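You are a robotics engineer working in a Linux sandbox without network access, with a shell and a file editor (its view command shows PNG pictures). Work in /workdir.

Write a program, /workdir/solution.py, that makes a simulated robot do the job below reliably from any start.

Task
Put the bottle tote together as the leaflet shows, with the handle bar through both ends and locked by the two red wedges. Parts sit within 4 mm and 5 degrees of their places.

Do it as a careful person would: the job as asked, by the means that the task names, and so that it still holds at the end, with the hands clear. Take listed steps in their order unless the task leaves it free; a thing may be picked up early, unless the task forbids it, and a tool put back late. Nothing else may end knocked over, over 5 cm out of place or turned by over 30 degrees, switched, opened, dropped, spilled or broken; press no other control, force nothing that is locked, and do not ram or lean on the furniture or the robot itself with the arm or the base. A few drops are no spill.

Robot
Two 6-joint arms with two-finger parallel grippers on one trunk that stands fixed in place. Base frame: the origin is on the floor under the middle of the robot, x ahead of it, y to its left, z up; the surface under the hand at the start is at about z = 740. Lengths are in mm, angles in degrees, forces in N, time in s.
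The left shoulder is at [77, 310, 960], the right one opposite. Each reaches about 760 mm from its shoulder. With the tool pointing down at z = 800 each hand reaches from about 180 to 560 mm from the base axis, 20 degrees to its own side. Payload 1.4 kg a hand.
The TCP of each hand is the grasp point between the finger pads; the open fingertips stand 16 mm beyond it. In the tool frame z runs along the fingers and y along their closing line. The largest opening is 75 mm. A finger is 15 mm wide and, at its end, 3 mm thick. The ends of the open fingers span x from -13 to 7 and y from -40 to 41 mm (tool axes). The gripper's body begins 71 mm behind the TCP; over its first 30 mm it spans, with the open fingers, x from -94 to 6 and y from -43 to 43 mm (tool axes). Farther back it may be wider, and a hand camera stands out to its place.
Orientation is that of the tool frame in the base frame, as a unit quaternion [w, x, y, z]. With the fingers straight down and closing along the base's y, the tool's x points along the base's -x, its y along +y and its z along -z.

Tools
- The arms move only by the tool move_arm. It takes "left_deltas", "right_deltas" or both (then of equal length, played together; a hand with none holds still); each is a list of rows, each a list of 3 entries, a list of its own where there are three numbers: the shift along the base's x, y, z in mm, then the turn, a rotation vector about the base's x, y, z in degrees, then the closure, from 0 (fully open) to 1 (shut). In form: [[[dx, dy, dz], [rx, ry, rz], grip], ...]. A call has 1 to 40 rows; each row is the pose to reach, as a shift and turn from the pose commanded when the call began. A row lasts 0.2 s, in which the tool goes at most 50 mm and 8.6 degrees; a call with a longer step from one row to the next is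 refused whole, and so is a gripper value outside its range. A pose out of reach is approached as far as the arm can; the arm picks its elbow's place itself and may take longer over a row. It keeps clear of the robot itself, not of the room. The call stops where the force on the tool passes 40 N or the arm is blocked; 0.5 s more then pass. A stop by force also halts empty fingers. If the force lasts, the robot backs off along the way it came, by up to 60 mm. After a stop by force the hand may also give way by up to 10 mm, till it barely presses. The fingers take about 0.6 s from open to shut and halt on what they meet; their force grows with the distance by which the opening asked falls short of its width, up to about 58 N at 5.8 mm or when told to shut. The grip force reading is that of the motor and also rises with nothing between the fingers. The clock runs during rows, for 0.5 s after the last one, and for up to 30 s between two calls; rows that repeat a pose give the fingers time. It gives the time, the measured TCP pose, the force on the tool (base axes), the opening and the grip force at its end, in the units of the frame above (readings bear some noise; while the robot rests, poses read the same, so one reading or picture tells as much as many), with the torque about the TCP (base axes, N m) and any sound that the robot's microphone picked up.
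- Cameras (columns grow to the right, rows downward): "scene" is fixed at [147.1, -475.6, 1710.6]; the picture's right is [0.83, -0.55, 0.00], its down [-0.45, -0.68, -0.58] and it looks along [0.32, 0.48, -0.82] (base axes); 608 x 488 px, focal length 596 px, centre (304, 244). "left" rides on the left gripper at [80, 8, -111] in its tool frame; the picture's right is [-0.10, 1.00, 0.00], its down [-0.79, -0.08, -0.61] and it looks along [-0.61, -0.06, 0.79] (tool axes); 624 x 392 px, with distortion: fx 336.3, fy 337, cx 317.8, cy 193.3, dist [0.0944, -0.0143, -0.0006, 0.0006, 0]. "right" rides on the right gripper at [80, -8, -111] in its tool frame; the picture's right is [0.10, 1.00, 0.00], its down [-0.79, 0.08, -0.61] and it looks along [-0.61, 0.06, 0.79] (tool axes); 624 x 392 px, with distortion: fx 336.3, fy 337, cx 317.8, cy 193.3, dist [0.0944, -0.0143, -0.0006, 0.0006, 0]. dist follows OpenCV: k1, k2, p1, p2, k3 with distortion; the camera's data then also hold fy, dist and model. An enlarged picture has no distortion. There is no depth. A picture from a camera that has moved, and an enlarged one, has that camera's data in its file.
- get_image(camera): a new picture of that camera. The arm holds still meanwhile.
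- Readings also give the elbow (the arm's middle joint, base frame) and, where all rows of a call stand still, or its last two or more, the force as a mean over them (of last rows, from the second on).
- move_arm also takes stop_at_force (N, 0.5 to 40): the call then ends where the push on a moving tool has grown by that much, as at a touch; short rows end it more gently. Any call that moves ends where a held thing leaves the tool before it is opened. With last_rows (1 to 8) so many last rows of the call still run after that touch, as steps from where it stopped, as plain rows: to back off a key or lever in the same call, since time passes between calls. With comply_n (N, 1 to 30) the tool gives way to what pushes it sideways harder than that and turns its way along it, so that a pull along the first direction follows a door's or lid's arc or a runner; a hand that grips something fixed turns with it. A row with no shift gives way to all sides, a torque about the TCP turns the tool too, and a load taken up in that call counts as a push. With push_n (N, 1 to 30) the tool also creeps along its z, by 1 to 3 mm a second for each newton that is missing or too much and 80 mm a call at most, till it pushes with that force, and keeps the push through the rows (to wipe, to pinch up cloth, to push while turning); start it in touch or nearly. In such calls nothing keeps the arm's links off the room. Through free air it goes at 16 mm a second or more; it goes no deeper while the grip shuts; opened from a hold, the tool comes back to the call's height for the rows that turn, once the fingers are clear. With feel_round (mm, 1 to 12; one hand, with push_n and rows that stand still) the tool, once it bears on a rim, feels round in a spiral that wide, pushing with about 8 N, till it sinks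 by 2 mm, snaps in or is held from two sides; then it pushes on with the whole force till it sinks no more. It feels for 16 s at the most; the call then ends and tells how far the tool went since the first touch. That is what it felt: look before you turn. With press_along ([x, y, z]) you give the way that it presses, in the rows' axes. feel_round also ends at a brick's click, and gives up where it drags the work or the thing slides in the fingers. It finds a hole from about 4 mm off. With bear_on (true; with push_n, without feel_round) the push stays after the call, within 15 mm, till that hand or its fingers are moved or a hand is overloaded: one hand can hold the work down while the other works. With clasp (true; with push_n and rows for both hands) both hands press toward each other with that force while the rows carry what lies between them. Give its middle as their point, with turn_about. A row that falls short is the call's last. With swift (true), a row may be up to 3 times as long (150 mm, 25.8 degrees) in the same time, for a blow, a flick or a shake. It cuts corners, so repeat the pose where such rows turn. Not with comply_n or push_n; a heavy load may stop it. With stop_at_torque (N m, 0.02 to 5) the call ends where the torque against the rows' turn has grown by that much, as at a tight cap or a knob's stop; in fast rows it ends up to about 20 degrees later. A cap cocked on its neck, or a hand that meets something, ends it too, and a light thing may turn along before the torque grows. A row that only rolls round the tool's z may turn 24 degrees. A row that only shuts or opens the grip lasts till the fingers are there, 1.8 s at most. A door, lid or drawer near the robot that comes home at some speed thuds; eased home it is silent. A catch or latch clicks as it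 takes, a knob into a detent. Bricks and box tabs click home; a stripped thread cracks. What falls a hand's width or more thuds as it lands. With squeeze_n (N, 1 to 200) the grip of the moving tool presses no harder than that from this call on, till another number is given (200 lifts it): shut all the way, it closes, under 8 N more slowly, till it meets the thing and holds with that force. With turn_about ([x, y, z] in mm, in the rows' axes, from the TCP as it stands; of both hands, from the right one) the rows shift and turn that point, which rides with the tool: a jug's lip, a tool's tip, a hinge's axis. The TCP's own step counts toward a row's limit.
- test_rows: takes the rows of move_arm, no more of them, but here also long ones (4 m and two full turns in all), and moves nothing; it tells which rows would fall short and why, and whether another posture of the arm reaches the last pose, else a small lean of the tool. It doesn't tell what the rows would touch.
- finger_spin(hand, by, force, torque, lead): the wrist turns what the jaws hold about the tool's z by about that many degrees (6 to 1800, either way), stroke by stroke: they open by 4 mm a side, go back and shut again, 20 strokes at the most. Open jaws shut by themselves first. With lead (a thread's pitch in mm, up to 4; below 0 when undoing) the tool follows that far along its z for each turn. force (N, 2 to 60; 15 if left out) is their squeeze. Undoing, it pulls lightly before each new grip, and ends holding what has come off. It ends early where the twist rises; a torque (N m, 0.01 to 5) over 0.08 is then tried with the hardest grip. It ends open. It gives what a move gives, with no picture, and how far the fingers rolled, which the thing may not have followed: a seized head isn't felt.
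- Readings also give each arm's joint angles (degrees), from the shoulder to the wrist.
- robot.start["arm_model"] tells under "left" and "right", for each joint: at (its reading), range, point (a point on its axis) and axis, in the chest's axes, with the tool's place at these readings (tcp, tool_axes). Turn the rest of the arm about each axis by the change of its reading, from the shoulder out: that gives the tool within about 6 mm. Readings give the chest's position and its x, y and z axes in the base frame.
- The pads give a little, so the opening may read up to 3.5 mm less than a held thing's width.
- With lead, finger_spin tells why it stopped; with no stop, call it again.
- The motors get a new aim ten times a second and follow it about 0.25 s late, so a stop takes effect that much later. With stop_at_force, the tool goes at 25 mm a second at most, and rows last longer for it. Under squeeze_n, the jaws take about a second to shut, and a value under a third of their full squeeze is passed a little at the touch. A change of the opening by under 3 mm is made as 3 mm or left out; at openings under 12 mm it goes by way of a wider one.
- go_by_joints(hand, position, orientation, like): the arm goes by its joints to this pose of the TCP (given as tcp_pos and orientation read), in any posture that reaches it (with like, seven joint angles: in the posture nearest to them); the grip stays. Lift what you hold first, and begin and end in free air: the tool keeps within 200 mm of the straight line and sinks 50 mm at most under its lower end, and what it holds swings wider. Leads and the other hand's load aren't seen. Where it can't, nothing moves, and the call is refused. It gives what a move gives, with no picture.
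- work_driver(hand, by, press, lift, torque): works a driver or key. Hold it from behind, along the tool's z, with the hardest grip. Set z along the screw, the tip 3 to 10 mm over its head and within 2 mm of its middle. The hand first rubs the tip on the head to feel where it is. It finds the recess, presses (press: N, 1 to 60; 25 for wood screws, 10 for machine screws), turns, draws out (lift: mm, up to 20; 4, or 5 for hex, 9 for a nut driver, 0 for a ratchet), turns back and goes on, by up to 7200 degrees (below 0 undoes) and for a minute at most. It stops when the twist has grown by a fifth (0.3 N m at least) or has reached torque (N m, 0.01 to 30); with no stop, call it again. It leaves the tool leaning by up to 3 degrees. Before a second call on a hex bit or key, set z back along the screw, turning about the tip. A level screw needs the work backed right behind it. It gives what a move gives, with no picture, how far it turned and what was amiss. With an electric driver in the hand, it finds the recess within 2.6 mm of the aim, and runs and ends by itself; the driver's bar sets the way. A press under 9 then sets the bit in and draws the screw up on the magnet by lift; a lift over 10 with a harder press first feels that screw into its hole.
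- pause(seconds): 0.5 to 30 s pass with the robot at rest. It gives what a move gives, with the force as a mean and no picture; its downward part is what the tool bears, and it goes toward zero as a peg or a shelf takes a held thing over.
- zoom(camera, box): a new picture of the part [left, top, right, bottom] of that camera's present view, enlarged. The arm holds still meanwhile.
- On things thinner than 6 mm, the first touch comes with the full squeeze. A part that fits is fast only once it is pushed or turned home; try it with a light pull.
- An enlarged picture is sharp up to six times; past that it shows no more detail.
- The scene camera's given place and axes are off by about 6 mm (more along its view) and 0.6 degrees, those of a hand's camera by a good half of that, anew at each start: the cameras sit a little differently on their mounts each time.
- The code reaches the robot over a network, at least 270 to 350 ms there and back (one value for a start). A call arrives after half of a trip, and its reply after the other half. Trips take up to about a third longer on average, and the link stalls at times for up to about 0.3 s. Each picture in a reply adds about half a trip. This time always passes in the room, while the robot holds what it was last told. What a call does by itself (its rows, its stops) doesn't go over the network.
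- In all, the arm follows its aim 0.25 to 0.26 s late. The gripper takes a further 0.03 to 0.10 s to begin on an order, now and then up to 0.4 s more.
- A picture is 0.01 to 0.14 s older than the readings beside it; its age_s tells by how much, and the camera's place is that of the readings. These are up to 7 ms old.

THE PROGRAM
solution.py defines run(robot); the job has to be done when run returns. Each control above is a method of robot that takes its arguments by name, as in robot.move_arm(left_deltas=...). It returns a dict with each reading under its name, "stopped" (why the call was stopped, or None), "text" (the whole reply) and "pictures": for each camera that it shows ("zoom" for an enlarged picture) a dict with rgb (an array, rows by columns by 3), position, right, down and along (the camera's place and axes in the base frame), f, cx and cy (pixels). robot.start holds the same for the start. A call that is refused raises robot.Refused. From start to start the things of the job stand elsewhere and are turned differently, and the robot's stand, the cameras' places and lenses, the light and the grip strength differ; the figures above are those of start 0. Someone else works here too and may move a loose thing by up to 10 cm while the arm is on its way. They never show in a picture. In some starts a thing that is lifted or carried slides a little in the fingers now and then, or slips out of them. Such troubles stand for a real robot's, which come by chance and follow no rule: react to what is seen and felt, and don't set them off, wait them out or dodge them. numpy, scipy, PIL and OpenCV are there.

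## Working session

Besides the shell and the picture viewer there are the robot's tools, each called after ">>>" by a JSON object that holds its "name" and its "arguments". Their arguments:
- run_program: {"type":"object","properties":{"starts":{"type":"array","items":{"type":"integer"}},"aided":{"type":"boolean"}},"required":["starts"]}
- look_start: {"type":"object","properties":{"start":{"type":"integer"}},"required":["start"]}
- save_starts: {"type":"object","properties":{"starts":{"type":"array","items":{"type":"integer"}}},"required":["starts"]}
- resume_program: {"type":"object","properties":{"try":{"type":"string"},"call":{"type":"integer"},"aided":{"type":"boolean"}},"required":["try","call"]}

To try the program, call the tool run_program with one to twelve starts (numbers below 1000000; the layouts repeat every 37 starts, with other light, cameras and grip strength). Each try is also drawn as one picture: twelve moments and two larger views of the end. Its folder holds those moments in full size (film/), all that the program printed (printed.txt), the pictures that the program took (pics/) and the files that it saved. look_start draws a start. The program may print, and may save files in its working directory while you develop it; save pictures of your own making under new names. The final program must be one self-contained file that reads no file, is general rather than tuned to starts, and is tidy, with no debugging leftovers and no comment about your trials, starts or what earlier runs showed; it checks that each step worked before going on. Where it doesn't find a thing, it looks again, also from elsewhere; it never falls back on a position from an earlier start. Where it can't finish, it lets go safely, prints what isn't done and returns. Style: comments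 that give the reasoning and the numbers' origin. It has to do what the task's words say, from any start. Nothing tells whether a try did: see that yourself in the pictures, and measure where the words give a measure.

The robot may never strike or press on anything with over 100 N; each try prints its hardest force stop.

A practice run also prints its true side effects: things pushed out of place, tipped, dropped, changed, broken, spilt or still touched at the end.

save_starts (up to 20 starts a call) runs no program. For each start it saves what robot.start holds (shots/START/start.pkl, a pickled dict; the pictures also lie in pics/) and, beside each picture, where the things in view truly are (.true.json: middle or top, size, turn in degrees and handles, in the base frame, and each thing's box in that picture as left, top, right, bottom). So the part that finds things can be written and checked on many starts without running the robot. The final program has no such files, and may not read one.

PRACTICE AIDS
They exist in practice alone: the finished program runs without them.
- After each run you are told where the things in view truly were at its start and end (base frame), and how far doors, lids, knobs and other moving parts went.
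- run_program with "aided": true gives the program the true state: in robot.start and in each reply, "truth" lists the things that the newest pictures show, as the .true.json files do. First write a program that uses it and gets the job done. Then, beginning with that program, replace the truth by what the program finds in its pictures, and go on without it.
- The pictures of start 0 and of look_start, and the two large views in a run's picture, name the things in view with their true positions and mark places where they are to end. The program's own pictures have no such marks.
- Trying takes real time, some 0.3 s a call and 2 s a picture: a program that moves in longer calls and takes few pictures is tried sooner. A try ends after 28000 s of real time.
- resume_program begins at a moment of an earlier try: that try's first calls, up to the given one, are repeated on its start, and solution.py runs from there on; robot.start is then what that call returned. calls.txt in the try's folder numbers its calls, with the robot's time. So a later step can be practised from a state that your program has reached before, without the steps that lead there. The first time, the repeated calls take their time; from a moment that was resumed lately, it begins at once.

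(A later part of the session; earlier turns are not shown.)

```bash
cd /workdir && wc -l src/*.py && cat src/60_eyes.py
```

```text
   259 src/10_geom.py
    53 src/15_kit.py
   386 src/20_vision.py
   112 src/25_search.py
    74 src/30_kin.py
   222 src/40_arm.py
   118 src/45_jobs.py
   437 src/50_plan.py
   370 src/60_eyes.py
   555 src/70_work.py
  2586 total
# ---------------------------------------------------------------------------
# What the robot knows of its bench, and how it keeps that true.
# ---------------------------------------------------------------------------

BOARD_HEIGHT = 755                                    # the table's 740 mm and the board's 15
PARKED = np.array([62, 0, 0, 80, 0, 0.0])             # of the left arm: swung out beside the table
IN_FINGERS = doubt((2.5, 1, 2.5), (1, 2.5, 1))        # in tool axes: the pads fix a part in three ways only
IN_JOINT = doubt((0.5, 0.5, 0.2), (0.7, 0.5, 0.4))    # a seated part may shift and rock within its play
IN_FRAME = doubt((0.3, 0.3, 0.02), (0.02, 0.02, 0.15))  # the floor has 1 mm of room in its frame
LYING = doubt((3, 3, 1), (2, 2, 2))
SCENE_SHAKE = doubt(0.3, 0.02)                        # what the survey leaves open of the scene camera's pose


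def ball(centre, radius):
    return centre + radius * np.vstack([np.eye(3), -np.eye(3)])


class Bench:
    """The robot, the board and the parts, each with the pose in which it was last seen."""

    def __init__(self, robot):
        self.robot = robot
        self.floor = Body("floor", FLOOR)
        self.fixtures = [self.floor] + [Body("fixture", solid) for solid in (BOARD, HOLDERS, TABLE, PROPS)]
        self.parts = [Body(name, solid, T) for name, (solid, T) in STORED.items()]
        self.jobs = leaflet()
        self.trunk = Body("trunk", TRUNK)
        self.arms = [Arm(robot, side, self.trunk.T) for side in SHOULDERS]
        self.robot_bodies = [self.trunk] + self.arms[0].bodies + self.arms[1].bodies
        picture = robot.start["pictures"]["scene"]
        self.scene = Camera("scene", placement(picture), self.trunk, picture)

    @property
    def bodies(self):
        return self.fixtures + [part for part in self.parts if not part.lost]

    @property
    def seated(self):
        return [job.part for job in self.jobs if job.part and not job.part.lost]

    @property
    def holder(self):
        return next((arm for arm in self.arms if arm.load), None)

    def to_seat(self, part, job):
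        """The step that would put the part exactly in its place."""
        return min((step_between(part.T, self.floor.T @ seat, part.centre) for seat in job.seats), key=np.linalg.norm)

    def other(self, arm):
        return self.arms[arm is self.arms[0]]

    def obstacles(self, without=None, arm=None):
        """All that stands on the bench; for an arm that is to move, also the other arm and its load."""
        bodies = [self.trunk] + [body for body in self.bodies if body is not without and body.parent is None]
        if arm:
            other = self.other(arm)
            bodies += other.bodies + [other.load] * (other.load not in (None, without))
        return Obstacles([(body.solid, body.T) for body in bodies])

    # -- moving about ---------------------------------------------------------

    def travel(self, arm, angles, opening=None, margin=Route.MARGIN):
        """Go through free air to the joint angles; by a narrower way where there is no wide one."""
        if leeway(angles) <= 0:
            raise Trouble(f"the {arm.side} arm can't reach there")
        widest = arm.opening if arm.load or opening is None else max(opening, arm.opening)
        obstacles = self.obstacles(arm=arm)
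        for share in (1, 0.7, 0.45):
            rows = Route(arm, angles, widest, obstacles, share * margin).rows()
            if rows:
                return arm.fly(rows, opening)
        raise Trouble(f"there is no free way for the {arm.side} arm")

    def go_to_first(self, arm, choices, margin):
        """Take an empty hand to the cheapest of some (cost, joint angles) that it can get to; whether it did."""
        for _, angles in sorted(choices, key=lambda choice: choice[0])[:3]:
            with suppress(Trouble):
                self.travel(arm, angles, WIDE_OPEN, margin)
                return True
        return False

    def parked(self, arm):
        return PARKED * (1 if arm.side == "left" else -1, 1, 1, 1, 1, 1)

    def park(self, arm):
        if not arm.load and np.abs(arm.angles - self.parked(arm)).max() > 5:
            self.travel(arm, self.parked(arm), margin=35)

    # -- looking --------------------------------------------------------------

    def picture(self, camera, around=None):
        """A list of one new view, enlarged to the given points; none if they can't be seen."""
        if around is None:
            picture = self.robot.get_image(camera=camera.name)["pictures"][camera.name]
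        else:
            window = camera.window(around)
            if window is None:
                return []
            picture = self.robot.zoom(camera=camera.name, box=window)["pictures"]["zoom"]
        return [View(camera, picture, self.robot_bodies)]

    def place_camera(self, arm, view, steady):
        """Put the hand where its view matches the steady bodies; the covariance of that, or None if it doesn't."""
        start, best = arm.local, (0, arm.local, None, 0)
        for wider in (0, 1.5, 3.5):
            arm.local = start
            fit = Fit([view], self.bodies, {arm: arm.doubt() + doubt(1.6 * wider, 0.4 * wider)}, steady)
            count, share = fit.support()
            # A wide search finds chance matches too, so it has to do much better.
            if count >= max(1.15 * best[0], 40 if wider else 20) and share >= (0.55 if wider else 0.35):
                best = (count, arm.local, fit.cover, wider)
            if share > 0.7 or fit.sought() < 50:
                break
        _, arm.local, cover, wider = best
        arm.distrust(wider)
        return cover

    def scene_view(self, around):
        """The scene camera's view of the points, as a list of one; none if the robot hides them or the view doesn't
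        match the fixtures even when they may have crept by a few millimetres."""
        eye, surveyed = self.scene.T[:3, 3], self.scene.local
        if (cast(eye, around - eye, self.robot_bodies)[0] > 1).mean() > 0.4:
            views = self.picture(self.scene, around)
            for spread in (SCENE_SHAKE, doubt(2, 0.05)):
                fit = Fit(views, self.bodies, {self.scene: spread}, self.fixtures)
                if fit.sought() < 30 or fit.support()[1] > 0.55:
                    return views
                self.scene.local = surveyed
        return []

    def follow(self, part, views, fit):
        """Look farther for a seated part whose edges the fit misses; whether it was found to lean or to have moved."""
        count, share = fit.support([part])
        if share > 0.6 or fit.sought([part]) < 20:
            return False
        before = part.T
        spread = doubt_about(part.T, doubt((1.5, 1.5, 0.8), (5, 0.7, 1)), part.centre)
        found, share = Fit(views, fit.bodies, {part: spread}, [part]).support()
        if found > 1.25 * count + 5 and share > 0.6:
            return True
        part.T = before
        return False

    def look(self, arms, around=None, part=None, spread=None, thorough=False):
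        """Take pictures and bring the hands, the tote and a sought part (with its covariance) up to date."""
        for job in self.jobs:
            if job.part in self.seated:
                # Gravity settles a part on its seat; without this pull the errors of many looks would add up.
                pull = self.to_seat(job.part, job) * (0.2, 0.2, 0.6, 0.2, 0.2, 0.2)
                job.part.T = moved(job.part.T, pull, job.part.centre)
        bodies = self.bodies
        steady = [body for body in bodies if body is not part and body.parent is None]
        expected = {arm: arm.local for arm in arms}
        views, free, placed, sure = [], {}, {}, []
        for arm in arms:
            own = self.picture(arm.camera, around) if around is not None else []
            if not own or not arm.sighted and own[0].f > 1.3 * arm.camera.whole.f:
                own = self.picture(arm.camera) + own
            cover = self.place_camera(arm, own[0], steady)
            free[arm] = arm.doubt()
            placed[arm] = free[arm] if cover is None else 4 * cover
            sure += [arm] * (cover is not None)
            views += own
        surveyed = self.scene.local
        if around is not None:
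            views += self.scene_view(around)
            free[self.scene] = SCENE_SHAKE
        if self.seated:
            free.update({self.floor: IN_FRAME, **{other: IN_JOINT for other in self.seated}})
        if part:
            seek(part, spread, views, bodies, placed, thorough)
            free[part] = spread
        wanted = steady + [part]
        fit = Fit(views, bodies, free, wanted, search=False, expected=expected)
        if sure and any([self.follow(other, views, fit) for other in self.seated if other is not part]):
            fit = Fit(views, bodies, free, wanted, search=False, expected=expected)
        fit.learn_tints()
        self.scene.local = surveyed  # fitted to one small patch after another, it would drift off elsewhere
        for arm in arms:
            if arm in sure or part and self.shown(part, fit):
                arm.learn(fit.doubt_of(arm))
            else:
                arm.refresh()
        if sure:
            for other in self.parts:
                # It should be in plain view and isn't there: it has been knocked or moved.
                other.lost |= other in steady and fit.sought([other]) >= 30 and fit.support([other])[1] < 0.25
        return fit

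    def shown(self, part, fit):
        """Whether the fit's pictures bear out that the part is where it is believed to be, and it has room there."""
        count, share = fit.support([part])
        inside = apply(part.T, part.solid.filling[:200])
        overlap = sum((body.solid.distance(apply(inv(body.T), inside)) < -1).mean()
                      for body in fit.bodies if body is not part)
        # The holes in the wedges' holder aren't modelled, and a fifth of a wedge is in them.
        return count >= 6 and share >= 0.6 and overlap < (0.4 if part.solid is WEDGE else 0.2)

    def place_robot(self, spread, least):
        """Search the scene camera's picture for the board, and place the robot relative to it; whether the least
        number of its stretches was found.  spread: the covariance of the camera's own pose."""
        given, before, self.trunk.T = self.scene.local, self.trunk.T, np.eye(4)
        view, = self.picture(self.scene)
        for stand in likely_stands(view, self.bodies, BOARD_HEIGHT):
            self.trunk.pivot = inv(stand)[:3, 3]
            self.stand_at(stand)
            fit = Fit([view], self.bodies, {self.trunk: doubt((12, 12, 2), (0.01, 0.01, 2)), self.scene: spread})
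            count, share = fit.support()
            if count >= least and share >= 0.4:
                self.stand_at(self.trunk.T)
                fit.learn_tints()
                return True
            self.scene.local = given
        self.stand_at(before)
        return False

    def follow_board(self):
        """The board lies loose, and something that caught on it may have moved it over the table."""
        before, view = self.trunk.T, self.picture(self.scene)[0].frozen()
        count, share = Fit([view], self.bodies, {view.camera: SCENE_SHAKE}).support()
        if share < 0.6 and self.place_robot(SCENE_SHAKE, max(60, 1.3 * count)):
            for body in self.fixtures:
                if body.solid in (TABLE, PROPS):
                    body.T = self.trunk.T @ inv(before) @ body.T

    def find_board(self):
        """The scene camera's given pose is off by about 6 mm and 0.6 degrees, so it is fitted along with the board."""
        for attempt in range(3):
            if self.place_robot(doubt(7, 0.6), 60):
                return
            # The arms may hide the board: raise them and swing them out, further each time.
            for arm in self.arms:
                out = self.parked(arm) * (1 + attempt / 3, 1, 1, 1, 1, 1) - 15 * np.eye(6)[1]
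                raised = np.r_[arm.angles[0], out[1:]]
                arm.move(np.vstack([np.linspace(arm.angles, raised, 12)[1:], np.linspace(raised, out, 20)]))
        raise DeadEnd("the board with the tote's parts isn't to be seen")

    def stand_at(self, T):
        self.trunk.T = T
        for arm in self.arms:
            arm.stand = T
            arm.refresh()

    def overview(self, arm, focus):
        """A picture from well above the focus, from where the arm's errors are least known; a list of one or none."""
        obstacles, choices = self.obstacles(arm=arm), []
        for angles in vantages(arm, focus, (300, 380), steepest=0.6)[:40]:
            with arm.imagined_at(angles):
                news = np.linalg.slogdet(arm.doubt())[1]
                high = arm.T[2, 3] > 130  # above whatever may lie about
            if high and obstacles.gap(arm.shape(angles, WIDE_OPEN), 50) >= 50:
                choices.append((np.linalg.norm((angles - arm.angles) * Arm.LEVERS) / 400 - news, angles))
        if not self.go_to_first(arm, choices, 45):
            return []
        fit = self.look([arm])
        return [fit.views[0].frozen()] if arm.sighted else []

    def survey(self):
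        """Get to know both arms' errors from a few pictures each, and see where every part is."""
        self.find_board()
        views = []
        for arm, side in zip(self.arms, (1, -1)):
            for focus in ((0, 200), (30, 300), (0, 60), (0, 280), (40, 160)):
                views += self.overview(arm, np.array([focus[0], side * focus[1], 20]))
            self.park(arm)
        overhead = [view for y in (-280, 0, 280) for view in self.picture(self.scene, ball(np.array([30, y, 30]), 170))]
        Fit(overhead, self.bodies, {self.scene: doubt(3, 0.2)}).learn_tints()
        views += [view.frozen() for view in overhead]
        Fit(views, self.bodies, {self.floor: doubt((1, 1, 0.1), (0.05, 0.05, 0.4))}, [self.floor])
        # A part that no view can show is taken to be in its holder; it is looked at before it is touched.
        fits = [Fit(views, self.bodies, {part: LYING}, [part]) for part in self.parts]
        for part, fit in zip(self.parts, fits):
            part.lost |= fit.sought() >= 16 and not (self.shown(part, fit) and fit.weakest(part)[1] > 0.5)
        for part in self.parts:
            if part.lost:
                self.find(part, views)

    def spot(self, part, views, least):
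        """Whether the views show the least share of a lost part's edges, where it last was or where its colour is.

        It stays lost as long as they leave its distance open, as a far camera does on its own."""
        def guesses():
            yield [last]
            yield likely_poses(part.solid, views, self.bodies)

        def along(T, mm, roll):
            """Colour leaves the most doubt along a part and about its long axis."""
            spread = doubt(mm + mm * part.solid.long_axis, np.maximum(mm / 2, roll * part.solid.long_axis))
            return doubt_about(pose(turn=T[:3, :3]), spread, np.zeros(3))

        bodies, last = self.bodies + [part], part.T
        for poses in guesses():
            rough = []
            for part.T in poses:
                for mm, roll in ((7, 12), (5, 5), (2, 2))[part.T is last:]:
                    fit = Fit(views, bodies, {part: along(part.T, mm, roll)}, [part])
                rough.append((2 * fit.support()[0] - fit.sought(), len(rough), part.T))
            fits = []
            for _, _, part.T in sorted(rough, reverse=True)[:3]:
                fit = seek(part, along(part.T, 2, 2), views, bodies, thorough=True)
                count, share = fit.support()
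                if share > least and count >= 10 + part.solid.radius / 6 and self.shown(part, fit):
                    fits.append(fit)
            if fits:
                part.T = best = max(fits, key=lambda fit: fit.score).pose
                cover = Fit(views, bodies, {part: doubt(15, 15)}, [part], search=False).cover
                part.T, part.lost = best, np.diag(cover)[:3].max() > 3.5 ** 2
                return True
        part.T = last
        return False

    def views_of(self, focus):
        """New views of a place on the table from every camera that is free."""
        views = []
        for arm in sorted(self.arms, key=lambda arm: np.linalg.norm(arm.links(arm.angles)[0][:3, 3] - focus)):
            if not arm.load:
                self.park(self.other(arm))
                views += self.overview(arm, focus)
        return views + [view.frozen() for view in self.picture(self.scene, ball(focus, 220))]

    def find(self, part, views=()):
        """Search for a lost part: in the given views, then around where it was last seen, then all over the table."""
        views, places = list(views), [part.centre] * 2 + list(box((0, -160, 130), (0, -300, 300), (0,)))
        for attempt in range(len(places) + 3):
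            # At a part's true pose some 90 % of its edges are found, in deep shadow 70 %.
            if views and self.spot(part, views[-14:], 0.72 if attempt < 3 else 0.6):
                places.insert(0, part.centre)
            if not part.lost or not places:
                break
            views += self.views_of(places.pop(0) * (1, 1, 0))
        return not part.lost

    def post_watcher(self, worker, sweep, angles, focus, mates=(), elsewhere=False):
        """Put the free hand where its camera adds the most to what the others see of the worker's load and its mates.

        sweep: the joint angles through which the worker will go; angles: those at which it matters."""
        watcher, part = self.other(worker), worker.load
        sweep = Obstacles([placed for row in sweep for placed in worker.shape(row, WIDE_OPEN / 2)
                           + [(part.solid, worker.links(row)[-1] @ part.local)]])
        frames = [watcher.camera, worker.camera, part, *mates]
        weights = np.r_[np.zeros(12), np.tile(np.diag(doubt(1, 1.3)), 1 + len(mates))]  # a degree is 1.3 mm at a joint

        def news(camera):
            """About every 25 mm of a clear edge is a measurement to 0.2 mm, or to half a pixel of the enlargement."""
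            view = copy.copy(camera.whole)
            view.screens = self.robot_bodies
            marks = Marks(view, self.bodies, self.bodies)
            slopes = marks.slopes(frames) / marks.scale[:, None]
            worth = (np.linalg.norm(marks.span, axis=1) / marks.scale / 25 * np.where(marks.alike, 0.25, 1)
                     * (np.linalg.norm(marks.point - focus, axis=1) < 170) / (0.2 ** 2 + (0.22 / marks.scale) ** 2))
            return slopes.T * worth @ slopes

        obstacles, choices = self.obstacles(), []
        with worker.imagined_at(angles):
            known = inv(block_diag(doubt(2, 0.4), doubt(2, 0.4), doubt(2, 2), *[IN_JOINT] * len(mates)))
            known += news(worker.camera)
            for row in vantages(watcher, focus, (230, 300, 400)):
                shape = watcher.shape(row, WIDE_OPEN)
                if elsewhere and np.linalg.norm(shape[2][1][:3, 3] - watcher.T[:3, 3]) < 110:
                    continue
                if len(choices) < 70 and sweep.gap(shape, 35) >= 35 and obstacles.gap(shape, 30) >= 30:
                    with watcher.imagined_at(row):
                        left = np.diag(inv(known + news(watcher.camera) + news(self.scene))) @ weights
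                    choices.append((left, row))
        if self.go_to_first(watcher, choices, 28):
            return [watcher]
        self.park(watcher)
        return []
```

```bash
cd /workdir && cat src/25_search.py
```

```text
# ---------------------------------------------------------------------------
# Searching by colour, for what may be too far from its expected place for the
# edges to lock on: the board at the start, and parts that lie about.
# ---------------------------------------------------------------------------

UPRIGHTS = Rotation.create_group("O").as_matrix()  # the 24 ways of putting a box down


def hue_misfit(view, colours, looks):
    return (np.linalg.norm(hue(colours) - view.camera.tint - looks[..., :2], axis=-1) / looks[..., 2]) ** 2


def likely_stands(view, bodies, height):
    """Poses of the robot in the world at which the view's colours match the bodies as seen from above.

    The view's camera is still in the robot's frame; height is that of the board."""
    above = np.array([0, 0, 3000.0])
    rays = box(np.arange(-160, 250, 22), np.arange(-470, 480, 22), (0,)) - above
    reach, which, _ = cast(above, rays, bodies)
    points = above + reach[:, None] * rays
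    looks = looks_of(bodies, which)
    places = box(np.arange(300, 700, 10), np.arange(-250, 260, 10), (height,))
    found = []
    for yaw in range(-24, 25, 3):
        pixels, _ = view.project(apply(pose(turn=Z * yaw), points) + places[:, None])
        score = (np.exp(-hue_misfit(view, view.colours(pixels), looks)) * view.shows(pixels)).sum(1)
        found.append((score.max(), yaw, places[score.argmax()]))
    return [inv(pose(place, Z * yaw)) for _, yaw, place in sorted(found, reverse=True)[:3]]


class Stains:
    """Where a view shows a material that the known bodies don't account for."""

    GRID = 3  # px

    def __init__(self, view, bodies, material):
        self.view, bodies = view, bodies + view.screens
        self.pixels = np.stack(np.meshgrid(*(np.arange(0, n, self.GRID) + 1.5 for n in view.size)), -1)
        depth, which, _ = cast(view.camera.T[:3, 3], view.rays(self.pixels), bodies)
        self.depth = depth.reshape(self.pixels.shape[:2])
        looks = looks_of(bodies, which.reshape(self.depth.shape))
        colours = view.colours(self.pixels)
        sought = hue_misfit(view, colours, np.array(HUES[material]))
        # From 1 for the sought colour where another was expected, to -1 for any other colour.
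        self.worth = np.clip(np.minimum(hue_misfit(view, colours, looks), 2.5) + 0.15 - 1.5 * sought, -1, 1)
        self.worth *= view.shows(self.pixels) & np.isfinite(self.depth) & (looks[..., 2] < 0.5)

    def at(self, points):
        pixels, depth = self.view.project(points)
        cells = np.clip(pixels / self.GRID, 0, np.subtract(self.depth.shape[::-1], 1)).astype(int)
        column, row = cells[..., 0], cells[..., 1]
        return self.worth[row, column] * (depth > 30) * (depth < self.depth[row, column] + 6)

    def draw(self, count):
        """Points that could be what stains the view, at up to 100 mm before the known surfaces."""
        chance = cv2.erode(np.maximum(self.worth, 0), np.ones((2, 2))).ravel() ** 2 + 1e-9
        drawn = RANDOM.choice(len(chance), count, p=chance / chance.sum())
        depth = np.minimum(self.depth.ravel()[drawn], 3000) - 100 * RANDOM.random(count) ** 2
        return self.view.camera.T[:3, 3] + depth[:, None] * self.view.rays(self.pixels.reshape(-1, 2)[drawn])


def likely_poses(solid, views, bodies):
    """Poses at which the solid fills the stains of all the views, by breeding from the best of many guesses."""
    stains = [Stains(view, bodies, solid.material) for view in views]
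    inside = solid.filling[:120] - solid.centre
    surfaces = [body for body in bodies if body.solid in (TABLE, BOARD, FLOOR)]

    def ranked(turns, centres):
        points = inside @ turns.transpose(0, 2, 1) + centres[:, None]
        sunk = sum(body.solid.distance(apply(inv(body.T), points[:, :30])) < -2 for body in surfaces)
        sunk += points[:, :30, 2] < -40
        score = sum(stain.at(points).mean(1) for stain in stains) - len(stains) * sunk.mean(1)
        order = np.argsort(-score)
        return turns[order], centres[order], score[order]

    centres = np.vstack([stain.draw(6000 // len(stains)) for stain in stains])
    count = len(centres)
    yaws = Rotation.from_rotvec(Z * RANDOM.uniform(0, 2 * np.pi, (count, 1))).as_matrix()
    turns = yaws @ UPRIGHTS[RANDOM.integers(24, size=count)]
    centres -= (turns @ inside[RANDOM.integers(len(inside), size=count), :, None])[..., 0]
    turns, centres, score = ranked(turns, centres)
    for kept in (400, 300, 200, 150, 100, 80, 60, 60, 60, 60, 60, 60):
        parents = RANDOM.integers(kept, size=2000)
        vigour = 10 ** RANDOM.uniform(-1.2, 0, (2000, 1))
        # A part looks much the same when it is turned over, so a share of the offspring is.
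        flips = UPRIGHTS[RANDOM.integers(24, size=2000)]
        flips[RANDOM.random(2000) > 0.3] = np.eye(3)
        nudges = Rotation.from_rotvec(vigour * RANDOM.normal(size=(2000, 3)) * (10, 10, 20), degrees=True).as_matrix()
        turns, centres, score = ranked(
            np.concatenate([turns[:kept], nudges @ turns[parents] @ flips]),
            np.concatenate([centres[:kept], centres[parents] + vigour * RANDOM.normal(size=(2000, 3)) * (18, 18, 8)]))
    best = pose(centres[0], turns[0])
    # Colour tells little about how a slim part is rolled, or which way up it is.
    rolls = range(0, 360, 30) if score[0] > 0.1 else []
    poses = [best @ pose(turn=roll * solid.long_axis) @ pose(-solid.centre) for roll in rolls]
    return [T for T in poses if solid is not BAR or T[2, 2] > -0.3]  # the bar is the same either way up


def likely_holds(part, T, pads, views, bodies):
    """Of all the poses to which a part that is held at T can slide and swing between the pads, those that best
    fill the stains.  The holding hand's own camera sees it edge-on and is left out."""
    others = [body for body in bodies if body is not part]
    stains = [Stains(view, others, part.solid.material) for view in views if not view.camera.rides_on(part.parent)]
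    inside, found = apply(inv(pads) @ T, part.solid.filling), []
    pinched = inside[:700] * (1, 0, 1)
    for angle in range(-120, 121, 8) if stains else ():
        swung = pads @ pose(turn=angle * Y)
        score = sum(stain.at(apply(swung, inside[:150] - pinched[:, None])).mean(1) for stain in stains)
        found.append((score.max(), angle, swung @ pose(-pinched[score.argmax()]) @ inv(pads) @ T))
    return [guess for *_, guess in sorted(found, reverse=True)[:6]]
```

```bash
cd /workdir && cat src/70_work.py
```

```text
# ---------------------------------------------------------------------------
# The work.
# ---------------------------------------------------------------------------

MISHAPS = (Trouble, ValueError)  # the latter is numpy's, should a fit or a plan ever degenerate


class Assembly(Bench):
    """Plans, does and checks one step after another till the leaflet's jobs are done."""

    def __init__(self, robot):
        super().__init__(robot)
        self.grasps, self.missing = {}, set()  # the grasps of each solid; the parts that a search hasn't found

    # -- planning -------------------------------------------------------------

    def ways_to_take(self, part, in_joint):
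        """Straight up and, where the arm is too short for that, with the part rolled over by the closing fingers."""
        without = self.obstacles(part)
        obstacles = (self.obstacles(), without)
        if in_joint:
            return [Action(part, [part.T], obstacles, (22, 11), 0)]
        actions = []
        for roll in (0, 7, -7, 14, -14, 21, -21, 28, -28, 35, -35):
            T = moved(part.T, np.r_[0, 0, 0, roll * part.T[:3, 0]], part.centre)
            T = shifted(T, Z * (bottom(part.solid, part.T) - bottom(part.solid, T)))
            if roll and (part.solid not in (RAIL, BAR) or without.gap([(part.solid, shifted(T, 2 * Z))], 1) < -1):
                continue
            lift = next((lift for lift in (25, 35, 50, 70, 100)
                         if without.gap([(part.solid, shifted(T, lift * Z))], 12) >= 12), 130)
            path = [shifted(T, Z * lift * share) for share in (0, 0.5, 1)]
            actions.append(Action(part, path, obstacles, (22, 11), abs(roll) / 7))
        return actions

    def ways_to_drag(self, part):
        """The straight ways along which the part can slide that end where it has the most and the best grasps."""
        without, actions = self.obstacles(part), []
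        obstacles = (self.obstacles(), without)
        grasps = [self.grasps[part.solid]] + ([Grasps.in_notches(part.solid)] if part.solid in NOTCHES else [])

        def free(T):
            return without.gap([(part.solid, shifted(T, 3 * Z))], 1) > -1

        for heading in Rotation.from_euler("Z", np.arange(0, 360, 15)[:, None], degrees=True).apply(X):
            path = list(takewhile(free, (shifted(part.T, mm * heading) for mm in range(0, 161, 10))))
            for count in range(len(path), 2, -5):
                *_, end = takewhile(free, (shifted(path[count - 1], -mm * Z) for mm in range(0, 100, 3)))
                take = Action(part, [shifted(end, 3 * Z), shifted(end, 40 * Z)], obstacles, (22,), 0)
                ease = sum(np.exp(-Options(arm, kind, [take]).guess / 3).sum() for arm in self.arms for kind in grasps)
                actions.append(Action(part, path[:count], obstacles, (0,), count / 5 - 2 * np.log(ease + 1e-3)))
        return sorted(actions, key=lambda action: action.cost)[:12]

    def ways_to_put(self, job, part):
        """All of the job's ways; for a part that is already in its joints, only those on which it is."""
        without, actions = self.obstacles(part), []
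        for way in [way for way in job.ways if way.holds(part)] or job.ways:
            with_part = Obstacles(without.placed + [(job.solid, way.at(way.stop))])
            path = [way.at(left) for left in way.stations(way.stop, way.start, 25)]
            actions.append(Action(part, path, (with_part, without), (16, 9), way.cost, way))
        return actions

    def plan(self, job, parts, holder=None):
        """The next grip towards the job's end: (grip,) to take a part up or put it in, or two and their meeting."""
        if job.solid not in self.grasps:
            self.grasps[job.solid] = Grasps.of(job.solid)
        grasps, best = self.grasps[job.solid].shunning(job.failed), (np.inf, None)
        for part in parts:
            to_put, in_joint = self.ways_to_put(job, part), job.holds(part)
            putting = [Options(arm, grasps, to_put) for arm in self.arms]
            if holder:
                held = Grasps.held_by(holder).shunning(job.failed)
                firsts = [held.grip(holder, 0, 0)]
                if not held.inside:
                    grip = Options(holder, held, to_put, degrees=0.5, mm=-1).grip(0)
                    best = (grip.cost, (grip,))
            else:
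                to_take = self.ways_to_take(part, in_joint)
                taking = [Options(arm, grasps, to_take) for arm in self.arms]
                for pair in zip(taking, putting):
                    cost, grip = one_hand_plan(*pair, best[0])
                    best = (cost, (grip,)) if grip else best
            # Below this cost no relay could be cheaper; and a part in its joints is only pushed home.
            if best[0] > HANDOVER_COST + (4 if holder else 8) and not in_joint:
                if not holder:
                    if job.solid in NOTCHES:
                        notches = Grasps.in_notches(job.solid).shunning(job.failed)
                        taking += [Options(arm, notches, to_take[:1], mm=0.3) for arm in self.arms]
                    firsts = [grip for options in taking for grip in options.shortlist(36)]
                lasts = [grip for options in putting for grip in options.shortlist(16)]
                plain = RANDOM.permutation(np.flatnonzero(grasps.costs < 0.3))[:16]
                spares = [grasps.grip(arm, index, 1) for arm in self.arms for index in plain]
                cost, relay = relay_plan(job.solid, firsts, lasts, spares, self.obstacles(part), best[0])
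                best = (cost, relay if holder else relay[:1]) if relay else best
        return best[1] if np.isfinite(best[0]) else None

    # -- taking ---------------------------------------------------------------

    def in_fingers(self, arm, scale=1):
        return doubt_about(arm.T, IN_FINGERS * scale ** 2, arm.load.centre)

    def see_load(self, arms, around=None, scale=1.5, thorough=True):
        """Measure how the first arm's load lies in its fingers."""
        arm, part, believed = arms[0], arms[0].load, arms[0].load.local
        around = ball(part.centre, part.solid.radius + 30) if around is None else around
        if not self.shown(part, self.look(arms, around, part, self.in_fingers(arm, scale), thorough)):
            part.local = believed
            raise Trouble(f"the {part.name} can't be made out in the hand")

    def see_load_from_aside(self, arm):
        """With the other hand's camera too, from up to three places.  A load that none of them shows is lost."""
        for attempt in range(3):
            watcher = self.post_watcher(arm, [arm.angles], arm.angles, arm.load.centre, elsewhere=attempt > 0)
            with suppress(Trouble):
                return self.see_load([arm, *watcher])
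        arm.load.lost = True
        raise Trouble(f"the {arm.load.name} can't be made out in the hand")

    def check_grasp(self, arm, grasp, room):
        """room: how far the hand's body may be from where the planned grasp puts it."""
        if np.abs(apply(inv(arm.load.local), PALM.corners) - apply(grasp, PALM.corners)).max() > room:
            raise Trouble(f"the {arm.load.name} has slid in the fingers")

    def reach_for(self, grip, part, hand, arms, spread):
        """Look at the part from where the hand stands back, and go in to hand, the tool's pose in the part's frame."""
        arm, believed = grip.arm, part.T
        around = np.vstack([ball(apply(part.T, hand[:3, 3]), 100), apply(part.T, part.solid.corners)])
        if not self.shown(part, self.look(arms, around, part, spread, thorough=True)):
            part.T, part.lost = believed, part.parent is None
            raise Trouble(f"the {part.name} isn't where it was")
        if np.abs(misplacement(part, believed)).max() > 12:
            raise Trouble(f"the {part.name} has moved")
        for by in (grip.back - 8, 12, 0, 0):
            goal = backed(part.T @ hand, by)
            if np.linalg.norm(step_between(arm.T, goal)[:3]) > 1.2:
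                arm.slide([goal], pace=8)
                arm.allow_for_lag()

    def go_to(self, grip):
        """Bring the hand to the beginning of an action on a part that lies about."""
        arm, part, hand = grip.arm, grip.action.part, grip.action.path[0] @ grip.grasp
        self.park(self.other(arm))
        self.travel(arm, arm.angles_for(backed(hand, grip.back)), grip.opening)
        self.reach_for(grip, part, inv(part.T) @ hand, [arm], LYING)

    def shut(self, grip, part):
        """Take hold, and check by the opening that it is the part that is between the fingers."""
        arm = grip.arm
        # Told to shut, or to go 6 mm farther than they can, the fingers press with their full force.
        arm.move(opening=grip.width + 7 if grip.inside else 0, rest=3)
        if arm.empty or not -4.5 < arm.opening - grip.width < 3.5:
            opening = arm.opening
            self.withdraw(grip)
            raise Trouble(f"the fingers shut to {opening:.0f} mm on a width of {grip.width:.0f} mm")
        part.T = arm.T @ inv(grip.grasp)
        arm.hold(part)

    def withdraw(self, grip, right_by=np.zeros(3)):
        """Take the strain off the arm, open the fingers and draw them back.

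        right_by: the way that the barely open fingertips go first, to stand a leaning part upright."""
        arm = grip.arm
        if arm.load:
            arm.let_go()
        arm.lag = np.zeros(6)
        arm.move([arm.angles], rest=1)
        if np.linalg.norm(right_by) > 3:
            arm.move(opening=grip.width + 7, rest=2)
            # Swinging about the wrist takes no more reach.
            wrist = arm.links(arm.angles)[3][:3, 3]
            lever = arm.T[:3, 3] - wrist
            turn = np.degrees(np.cross(lever, right_by) / (lever @ lever))
            arm.slide([moved(arm.T, np.r_[0, 0, 0, turn], wrist)], pace=3, rest=2)
        arm.move(opening=grip.opening, rest=2)
        clear = next((by for by in np.arange(grip.back, 0, -8) if leeway(arm.angles_for(backed(arm.T, by))) > 0), 0)
        arm.slide([backed(arm.T, clear)], pace=8)

    def take_up(self, grip):
        """Lift a part and see that it has come along: one that slips now falls back and is caught higher up."""
        arm, part, lift = grip.arm, grip.action.part, grip.action.path[-1][2, 3] - grip.action.path[0][2, 3]
        self.go_to(grip)
        self.shut(grip, part)
        if not lift:
            return
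        ground = part.T
        arm.slide([shifted(arm.T, lift * Z)])
        try:
            self.see_load([arm])
            self.check_grasp(arm, grip.grasp, 14)
        except Trouble:
            part.local = inv(grip.grasp)
            self.see_load_from_aside(arm)
        risen = bottom(part.solid, part.T) - bottom(part.solid, ground)
        if risen < lift / 2:
            # It is still in its holder, where it can safely be let go.
            arm.slide([shifted(arm.T, (ground @ inv(part.local) - arm.T)[2, 3] * Z)])
            self.withdraw(grip)
            part.T = ground
            raise Trouble(f"the {part.name} has slid in the fingers")
        if risen < lift - 5:
            arm.slide([shifted(arm.T, (lift - risen) * Z)])

    def hand_over(self, giver, taker, meeting):
        """Pass the load to the other hand, with the part at the meeting's pose."""
        part, giver, taker = giver.arm.load, giver.in_the_air(), taker.in_the_air()
        self.park(taker.arm)
        self.travel(giver.arm, giver.arm.angles_for(meeting @ giver.grasp))
        # Face to face, both hands will see a plate edge-on; so the taker first has a look from the side.
        self.see_load_from_aside(giver.arm)
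        self.check_grasp(giver.arm, giver.grasp, 14)
        self.travel(taker.arm, taker.arm.angles_for(backed(part.T @ taker.grasp)), taker.opening)
        self.reach_for(taker, part, taker.grasp, self.arms, self.in_fingers(giver.arm))
        self.shut(taker, part)
        self.withdraw(giver)
        self.park(giver.arm)

    def lay_down(self, arm):
        """Put the load on the bare table in front of the board, as flat as the grasp allows."""
        part, obstacles, actions = arm.load, self.obstacles(arm.load), []
        # A load that can't be made out may hang lower than is known.
        above, margin = (30 + part.solid.radius, 50) if part.lost else (30, Route.MARGIN)
        for upright, yaw, y in product(UPRIGHTS, (0, 45), (-240, -80, 80, 240)):
            T = pose(turn=yaw * Z) @ pose(turn=upright) @ pose(-part.solid.centre)
            height = -bottom(part.solid, T)
            T = shifted(T, (-195, y, TABLE.corners[:, 2].max() + height + 1))
            if obstacles.gap([(part.solid, T)], 1) > 0:
                actions.append(Action(part, [T, shifted(T, above * Z)], (obstacles, obstacles), (16,), height / 5))
        grip = Options(arm, Grasps.held_by(arm), actions).grip(0)
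        if not grip.action:
            raise Trouble(f"there is no place to lay the {part.name} down")
        self.park(self.other(arm))
        self.travel(arm, arm.angles_for(grip.action.path[1] @ grip.grasp), margin=margin)
        for goal in between(arm.T, grip.action.path[0] @ grip.grasp, int(above / 15)):
            arm.slide([goal])
            if arm.strayed:  # it has touched down
                break
        part.lost = True
        self.withdraw(grip)

    def drag(self, part):
        """Draw a part that can't be grasped to where it can, with the shut fingertips pressed on its top."""
        actions, tips = self.ways_to_drag(part), Grasps.on_top(part)
        grips = [grip for arm in self.arms if actions for grip in Options(arm, tips, actions).shortlist(1)]
        if grips:
            grip = min(grips, key=lambda grip: grip.cost)
            arm, path = grip.arm, grip.action.path
            self.go_to(grip)
            part.lost = True
            # 10 mm beyond the touch, the soft arm presses with some 2 N.  That and the friction bend it aside
            # by as much again, so the command is made to lead the fingertips.
            start, lead = arm.T, np.zeros(3)
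            for T, down in [(path[0], 6), (path[0], 10)] + [(T, 13) for T in path + path[-1:]]:
                goal = shifted(start, T[:3, 3] - path[0][:3, 3])
                arm.move(np.linspace(arm.wanted, arm.angles_for(shifted(goal, lead - down * Z)), 4)[1:], rest=1)
                lead = np.clip(lead + 0.8 * (goal - arm.T)[:3, 3] * (1, 1, 0), -30, 30)
            arm.slide([shifted(goal, 8 * Z)])
            self.withdraw(grip)
        part.lost = True

    # -- putting in -----------------------------------------------------------

    def mate(self, solid, point):
        """The piece of the tote that has a joint at the point."""
        return min((body for body in [self.floor] + [job.part for job in self.jobs] if body and body.solid is solid),
                   key=lambda body: np.linalg.norm(body.centre - point))

    def drift(self, job):
        """The shift and yaw that take the job's seat to where its mates really are."""
        middle, rows, offsets = job.seats[0][:3, 3], [0.1 * np.eye(3)], [np.zeros(3)]
        for solid, point, axes in job.joints:
            mate = self.mate(solid, point)
            seats = next((other.seats for other in self.jobs if other.part is mate), [np.eye(4)])
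            seat = max(seats, key=lambda seat: seat[:3, 0] @ mate.T[:3, 0])
            offset = apply(mate.T @ inv(seat), point) - point
            rows.append([[*axis[:2], np.radians(np.cross(point - middle, axis)[2])] for axis in axes])
            offsets.append(np.dot(axes, offset))
        x, y, yaw = np.linalg.lstsq(np.vstack(rows), np.concatenate(offsets), rcond=None)[0]
        return moved(np.eye(4), np.array([x, y, 0, 0, 0, yaw]), middle)

    def put_in(self, job, grip):
        """Take the load to its seat, let go, and see whether it sits there on its own."""
        arm, way, part = grip.arm, grip.action.way, grip.arm.load
        if not way.holds(part):
            self.park(self.other(arm))
            self.travel(arm, arm.angles_for(way.at(way.start) @ grip.grasp))
        insertion = Insertion(self, job, arm, way)
        try:
            insertion.run()
        except Trouble:
            if arm.load:
                insertion.retreat()
            raise
        seat, across = self.drift(job) @ way.seat, arm.T[:3, 1]
        pinched = apply(inv(part.local), 10 * Z)
        self.withdraw(grip, across * (across @ (apply(seat, pinched) - apply(part.T, pinched))))
        fit = self.look(insertion.arms, insertion.around(0), part, doubt((1.5, 1.5, 1 + way.stop), 2))
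        part.lost = not (self.shown(part, fit) and self.sits(part, job))
        # The parts before it may have been disturbed.
        for other in self.jobs:
            if other.part and not self.sits(other.part, other):
                other.part.lost = True

    def sits(self, part, job):
        """Within 3 mm and 3.5 degrees, which leaves some of the 4 and 5 allowed for what the pictures may be off."""
        step = self.to_seat(part, job)
        return part.parent is None and np.linalg.norm(step[:3]) < 3 and np.linalg.norm(step[3:]) < 3.5

    def loose(self, job):
        return [part for part in self.parts if part.solid is job.solid and part not in self.seated]

    def take_stock(self):
        """Search for what is lost and tick off what is in its place; the first job that isn't done, if any."""
        for part in self.parts:
            # A loaded hand can't search and hides much, so only the tote's own parts are looked for meanwhile.
            urgent = not self.holder or any(job.part is part for job in self.jobs)
            if part.lost and urgent and part not in self.missing and not self.find(part):
                self.missing.add(part)
        for job in self.jobs:
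            job.part = next((part for part in self.bodies if part.solid is job.solid and self.sits(part, job)), None)
        job = next((job for job in self.jobs if not job.part), None)
        # What hid a missing part may have gone into the tote by the time that it is needed.
        if job and not self.holder and all(part.lost for part in self.loose(job)):
            if not any(map(self.find, self.loose(job))):
                raise DeadEnd(f"the {job.name} is nowhere to be seen")
        return job

    def step(self, job, upset):
        """Take up, pass on or put in a part for the job.  upset: the last step went wrong."""
        holder, loose = self.holder, [part for part in self.loose(job) if not part.lost]
        if holder and holder.load not in loose:
            return self.lay_down(holder)
        if holder and upset:
            self.see_load_from_aside(holder)
        parts = [holder.load] if holder else list(filter(job.holds, loose)) or loose
        plan = self.plan(job, parts, holder)
        if not plan:
            print(f"there is no grasp that gets the {job.name} to its place")
            return self.lay_down(holder) if holder else self.drag(parts[RANDOM.integers(len(parts))])
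        try:
            if not holder:
                self.take_up(*plan)
            elif len(plan) == 1:
                self.put_in(job, *plan)
            else:
                self.hand_over(*plan)
        except Trouble:
            if not any(part.lost for part in parts):
                job.failed.append(plan[:2][-1].grasp)
            raise

    def inspect(self):
        """Look the finished tote over from both sides."""
        for arm in self.arms:
            self.park(self.other(arm))
            self.overview(arm, 100 * Z)

    def assemble(self):
        """Work till all jobs are done and a last look has found them so."""
        steps, surveyed, inspected, upset = Counter(), False, False, False
        for _ in range(120):
            try:
                if not surveyed:
                    self.survey()
                    surveyed = True
                if upset:
                    self.follow_board()
                job = self.take_stock()
                if not job and inspected:
                    return
                steps[job] += 1
                if job and steps[job] > 16:  # a job takes two to four
                    raise DeadEnd(f"the {job.name} couldn't be put in")
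                inspected = not job
                self.step(job, upset) if job else self.inspect()
                upset = False
            except MISHAPS as mishap:
                print(mishap)
                upset = True
        raise DeadEnd("too much went wrong")

    def leave(self):
        """Lay down whatever is still held and take both hands out of the way, in up to four tries."""
        for arm in 4 * sorted(self.arms, key=lambda arm: not arm.load):
            try:
                self.lay_down(arm) if arm.load else self.park(arm)
            except MISHAPS as mishap:
                print(mishap)


class Insertion:
    """Takes a held part along its way, looking after every step.

    Each small move ends about 0.5 mm off by chance, and the joints allow 0.75 mm.  So the part is lined up
    just before each gate and tried; where it doesn't pass, it is lifted and tried again.  It is never dragged,
    as the parts that it meets stand loose.  The arm is so soft that a miss presses with 1 or 2 N only."""

    def __init__(self, assembly, job, arm, way):
        self.assembly, self.job, self.arm, self.way, self.part = assembly, job, arm, way, arm.load
        self.mates = list({assembly.mate(solid, point) for solid, point, _ in job.joints} - {assembly.floor})
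        self.arms, self.watched = [arm], None  # those whose cameras look on, and the gate that they are set for
        self.grasp, self.misses, self.nudge = inv(self.part.local), 0, 0

    def around(self, left):
        """Points that take in the joints that the part is in or about to enter, and as much of it as is near them."""
        joints = np.array([point for _, point, _ in self.job.joints], float)
        gaps = self.part.solid.distance(apply(inv(self.way.at(left)), joints))
        joints = joints[gaps < gaps.min() + 80]
        corners, middle = apply(self.way.at(left), self.part.solid.corners), joints.mean(0)
        return np.vstack([ball(point, 45) for point in joints] + [middle + np.clip(corners - middle, -110, 110)])

    def goal(self, left):
        return self.assembly.drift(self.job) @ self.way.at(left)

    @property
    def left(self):
        """The distance that the part's most backward corner still has to go."""
        about = -misplacement(self.part, self.goal(0)).mean(0) @ self.way.heading
        return about - (misplacement(self.part, self.goal(about)) @ self.way.heading).min()

    @property
    def lean(self):
        """How far the mates have been pushed along the way."""
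        return (self.goal(0) - self.assembly.floor.T @ self.way.at(0))[:3, 3] @ self.way.heading

    @property
    def astray(self):
        """How far to the side of its way the part's leading end is."""
        heading, off = self.way.heading, misplacement(self.part, self.goal(self.left))
        ahead = apply(self.part.T, self.part.solid.corners) @ heading
        return np.abs((off - np.outer(off @ heading, heading))[ahead > ahead.max() - 22]).max()

    def measure(self, scale=0.4, thorough=False):
        self.assembly.see_load(self.arms, self.around(self.left), scale, thorough)
        self.assembly.check_grasp(self.arm, self.grasp, 20)

    def advance(self, *stops, aside=np.zeros(3)):
        """Go along the way till these distances are left, one after another."""
        stations = [self.left]
        for stop in stops:
            stations += self.way.stations(stations[-1], stop, 5 if abs(stations[-1] - stop) > 15 else 2)[1:]
        self.arm.slide([shifted(self.goal(left), aside) @ inv(self.part.local) for left in stations[1:]])

    def retreat(self):
        """Get clear of the joints, so that the part can be gripped anew or tried again."""
        if self.left < self.way.gates[0]:
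            self.advance(self.way.start)
        else:
            self.arm.slide([shifted(self.arm.T, -10 * self.way.heading)])

    def scatter(self):
        """After a few misses the pictures are suspect, and the aim is scattered more and more."""
        return np.cross(self.way.heading, RANDOM.normal(size=3)) * min(0.12 * self.misses, 1.2)

    def post_watcher(self, gate, elsewhere=False):
        """Set the free hand to watch the gate, clear of the whole way that the working arm will go."""
        way, arm = self.way, self.arm

        def angles(left, by=0):
            return arm.angles_for(backed(way.at(left) @ inv(self.part.local), by))

        sweep = [angles(left) for left in way.stations(way.start, way.stop, 40)] + [angles(way.stop, BACK)]
        sweep, focus = [row for row in sweep if leeway(row) > -5], self.around(gate).mean(0)
        if leeway(angles(gate + 3)) > -5:
            self.arms = [arm] + self.assembly.post_watcher(arm, sweep, angles(gate + 3), focus, self.mates, elsewhere)
        self.watched = gate

    def circle(self, gate):
        """The floor stands firm in its frame, so a part may bear on it lightly and circle till it drops in."""
        share = np.linspace(0, 1, 34)
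        radius = min(1.5 + 0.25 * self.misses, 3) * np.sin(np.pi * share)
        asides = radius[:, None] * np.c_[np.cos(25 * share), np.sin(25 * share), 0 * share]
        lefts = gate + np.interp(share, (0, 0.12, 0.85, 1), (2, -2, -4, -6))
        self.arm.slide([shifted(self.goal(left), aside) @ inv(self.part.local) for left, aside in zip(lefts, asides)])

    def try_gate(self, gate):
        """Try up to three times, by the readings alone, to get 6 mm past a gate; else end 3 mm before it."""
        for _ in range(3):
            if self.astray > 1.5 or self.left < gate + 1.5:
                self.advance(gate + 3)
            if self.mates:
                self.advance(gate + 2, gate - 6, aside=self.scatter())
            else:
                self.circle(gate)
            if self.left < gate - 2.5:
                return
            self.misses += 1
        self.advance(gate + 3)

    def push_home(self):
        """Push a little beyond the stop; whether the part is there.  The more pushes it has withstood, the
        more of what seems to be left is put down to the pictures."""
        stop = self.way.stop
        if self.misses and self.left > stop + 3:
            self.advance(self.left + 3)
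        self.advance(stop - min(3 + self.misses, 7), aside=self.scatter())
        self.measure()
        self.misses += 1
        return self.left < stop + min(1 + 0.75 * self.misses, 3.25)

    def centre(self):
        """Bring the bar a step nearer to lying evenly in upright ends; whether it does.

        The least friction takes the ends' tops along by some 7 mm.  So the bar is first centred in the leaning
        ends and then drawn back together with them.  Where it sticks, it is nudged harder and harder."""
        before, near = self.left, min(1 + 0.06 * self.misses, 1.5)
        if abs(before) > near:
            self.advance(-self.nudge, 0)
        else:
            self.advance(self.lean)
        self.measure()
        self.misses += 1
        stuck = abs(before) > near and self.left / before > 0.5
        self.nudge = np.clip(self.nudge + 0.8 * self.left, -9, 9) if stuck else 0
        return abs(self.left) < near and abs(self.lean) < 1.5 * near

    def run(self):
        """Go up to each gate, try it till it is passed, and push home.  16 misses at one place end the attempt."""
        way, stage = self.way, None
        self.post_watcher(way.gates[-1] if self.left < way.gates[-1] + 100 else way.gates[0])
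        self.measure(1.5, thorough=True)
        for _ in range(30):
            left, missed = self.left, self.misses
            gate = next((gate for gate in way.gates if gate < left + 2.5), None)
            self.misses, stage = self.misses if gate == stage else 0, gate
            if self.misses > 15:
                break
            if gate is None:
                if not way.bottoms and self.watched:
                    # The bar's nose has come out behind the second end, where the watcher may not see it.
                    self.post_watcher(0)
                    self.measure()
                if self.push_home() if way.bottoms else self.centre():
                    return
                continue
            if abs(gate - self.watched) > 100:
                self.post_watcher(gate)
            if left > gate + 10:
                self.advance(max(gate + 5, left - 50))
                self.arm.allow_for_lag()
            else:
                self.try_gate(gate)
            # Six misses in a row are hardly chance: look from somewhere else.
            suspect = self.misses // 6 > missed // 6
            if suspect:
                self.post_watcher(gate, elsewhere=True)
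            self.measure(1.5 if suspect else 0.4, thorough=suspect)
        raise Trouble(f"the {self.job.name} doesn't go in")


def run(robot):
    assembly = Assembly(robot)
    try:
        assembly.assemble()
    except DeadEnd as reason:
        print(f"Not finished: {reason}.  Still to go in:", ", ".join(job.name for job in assembly.jobs if not job.part))
    assembly.leave()
```

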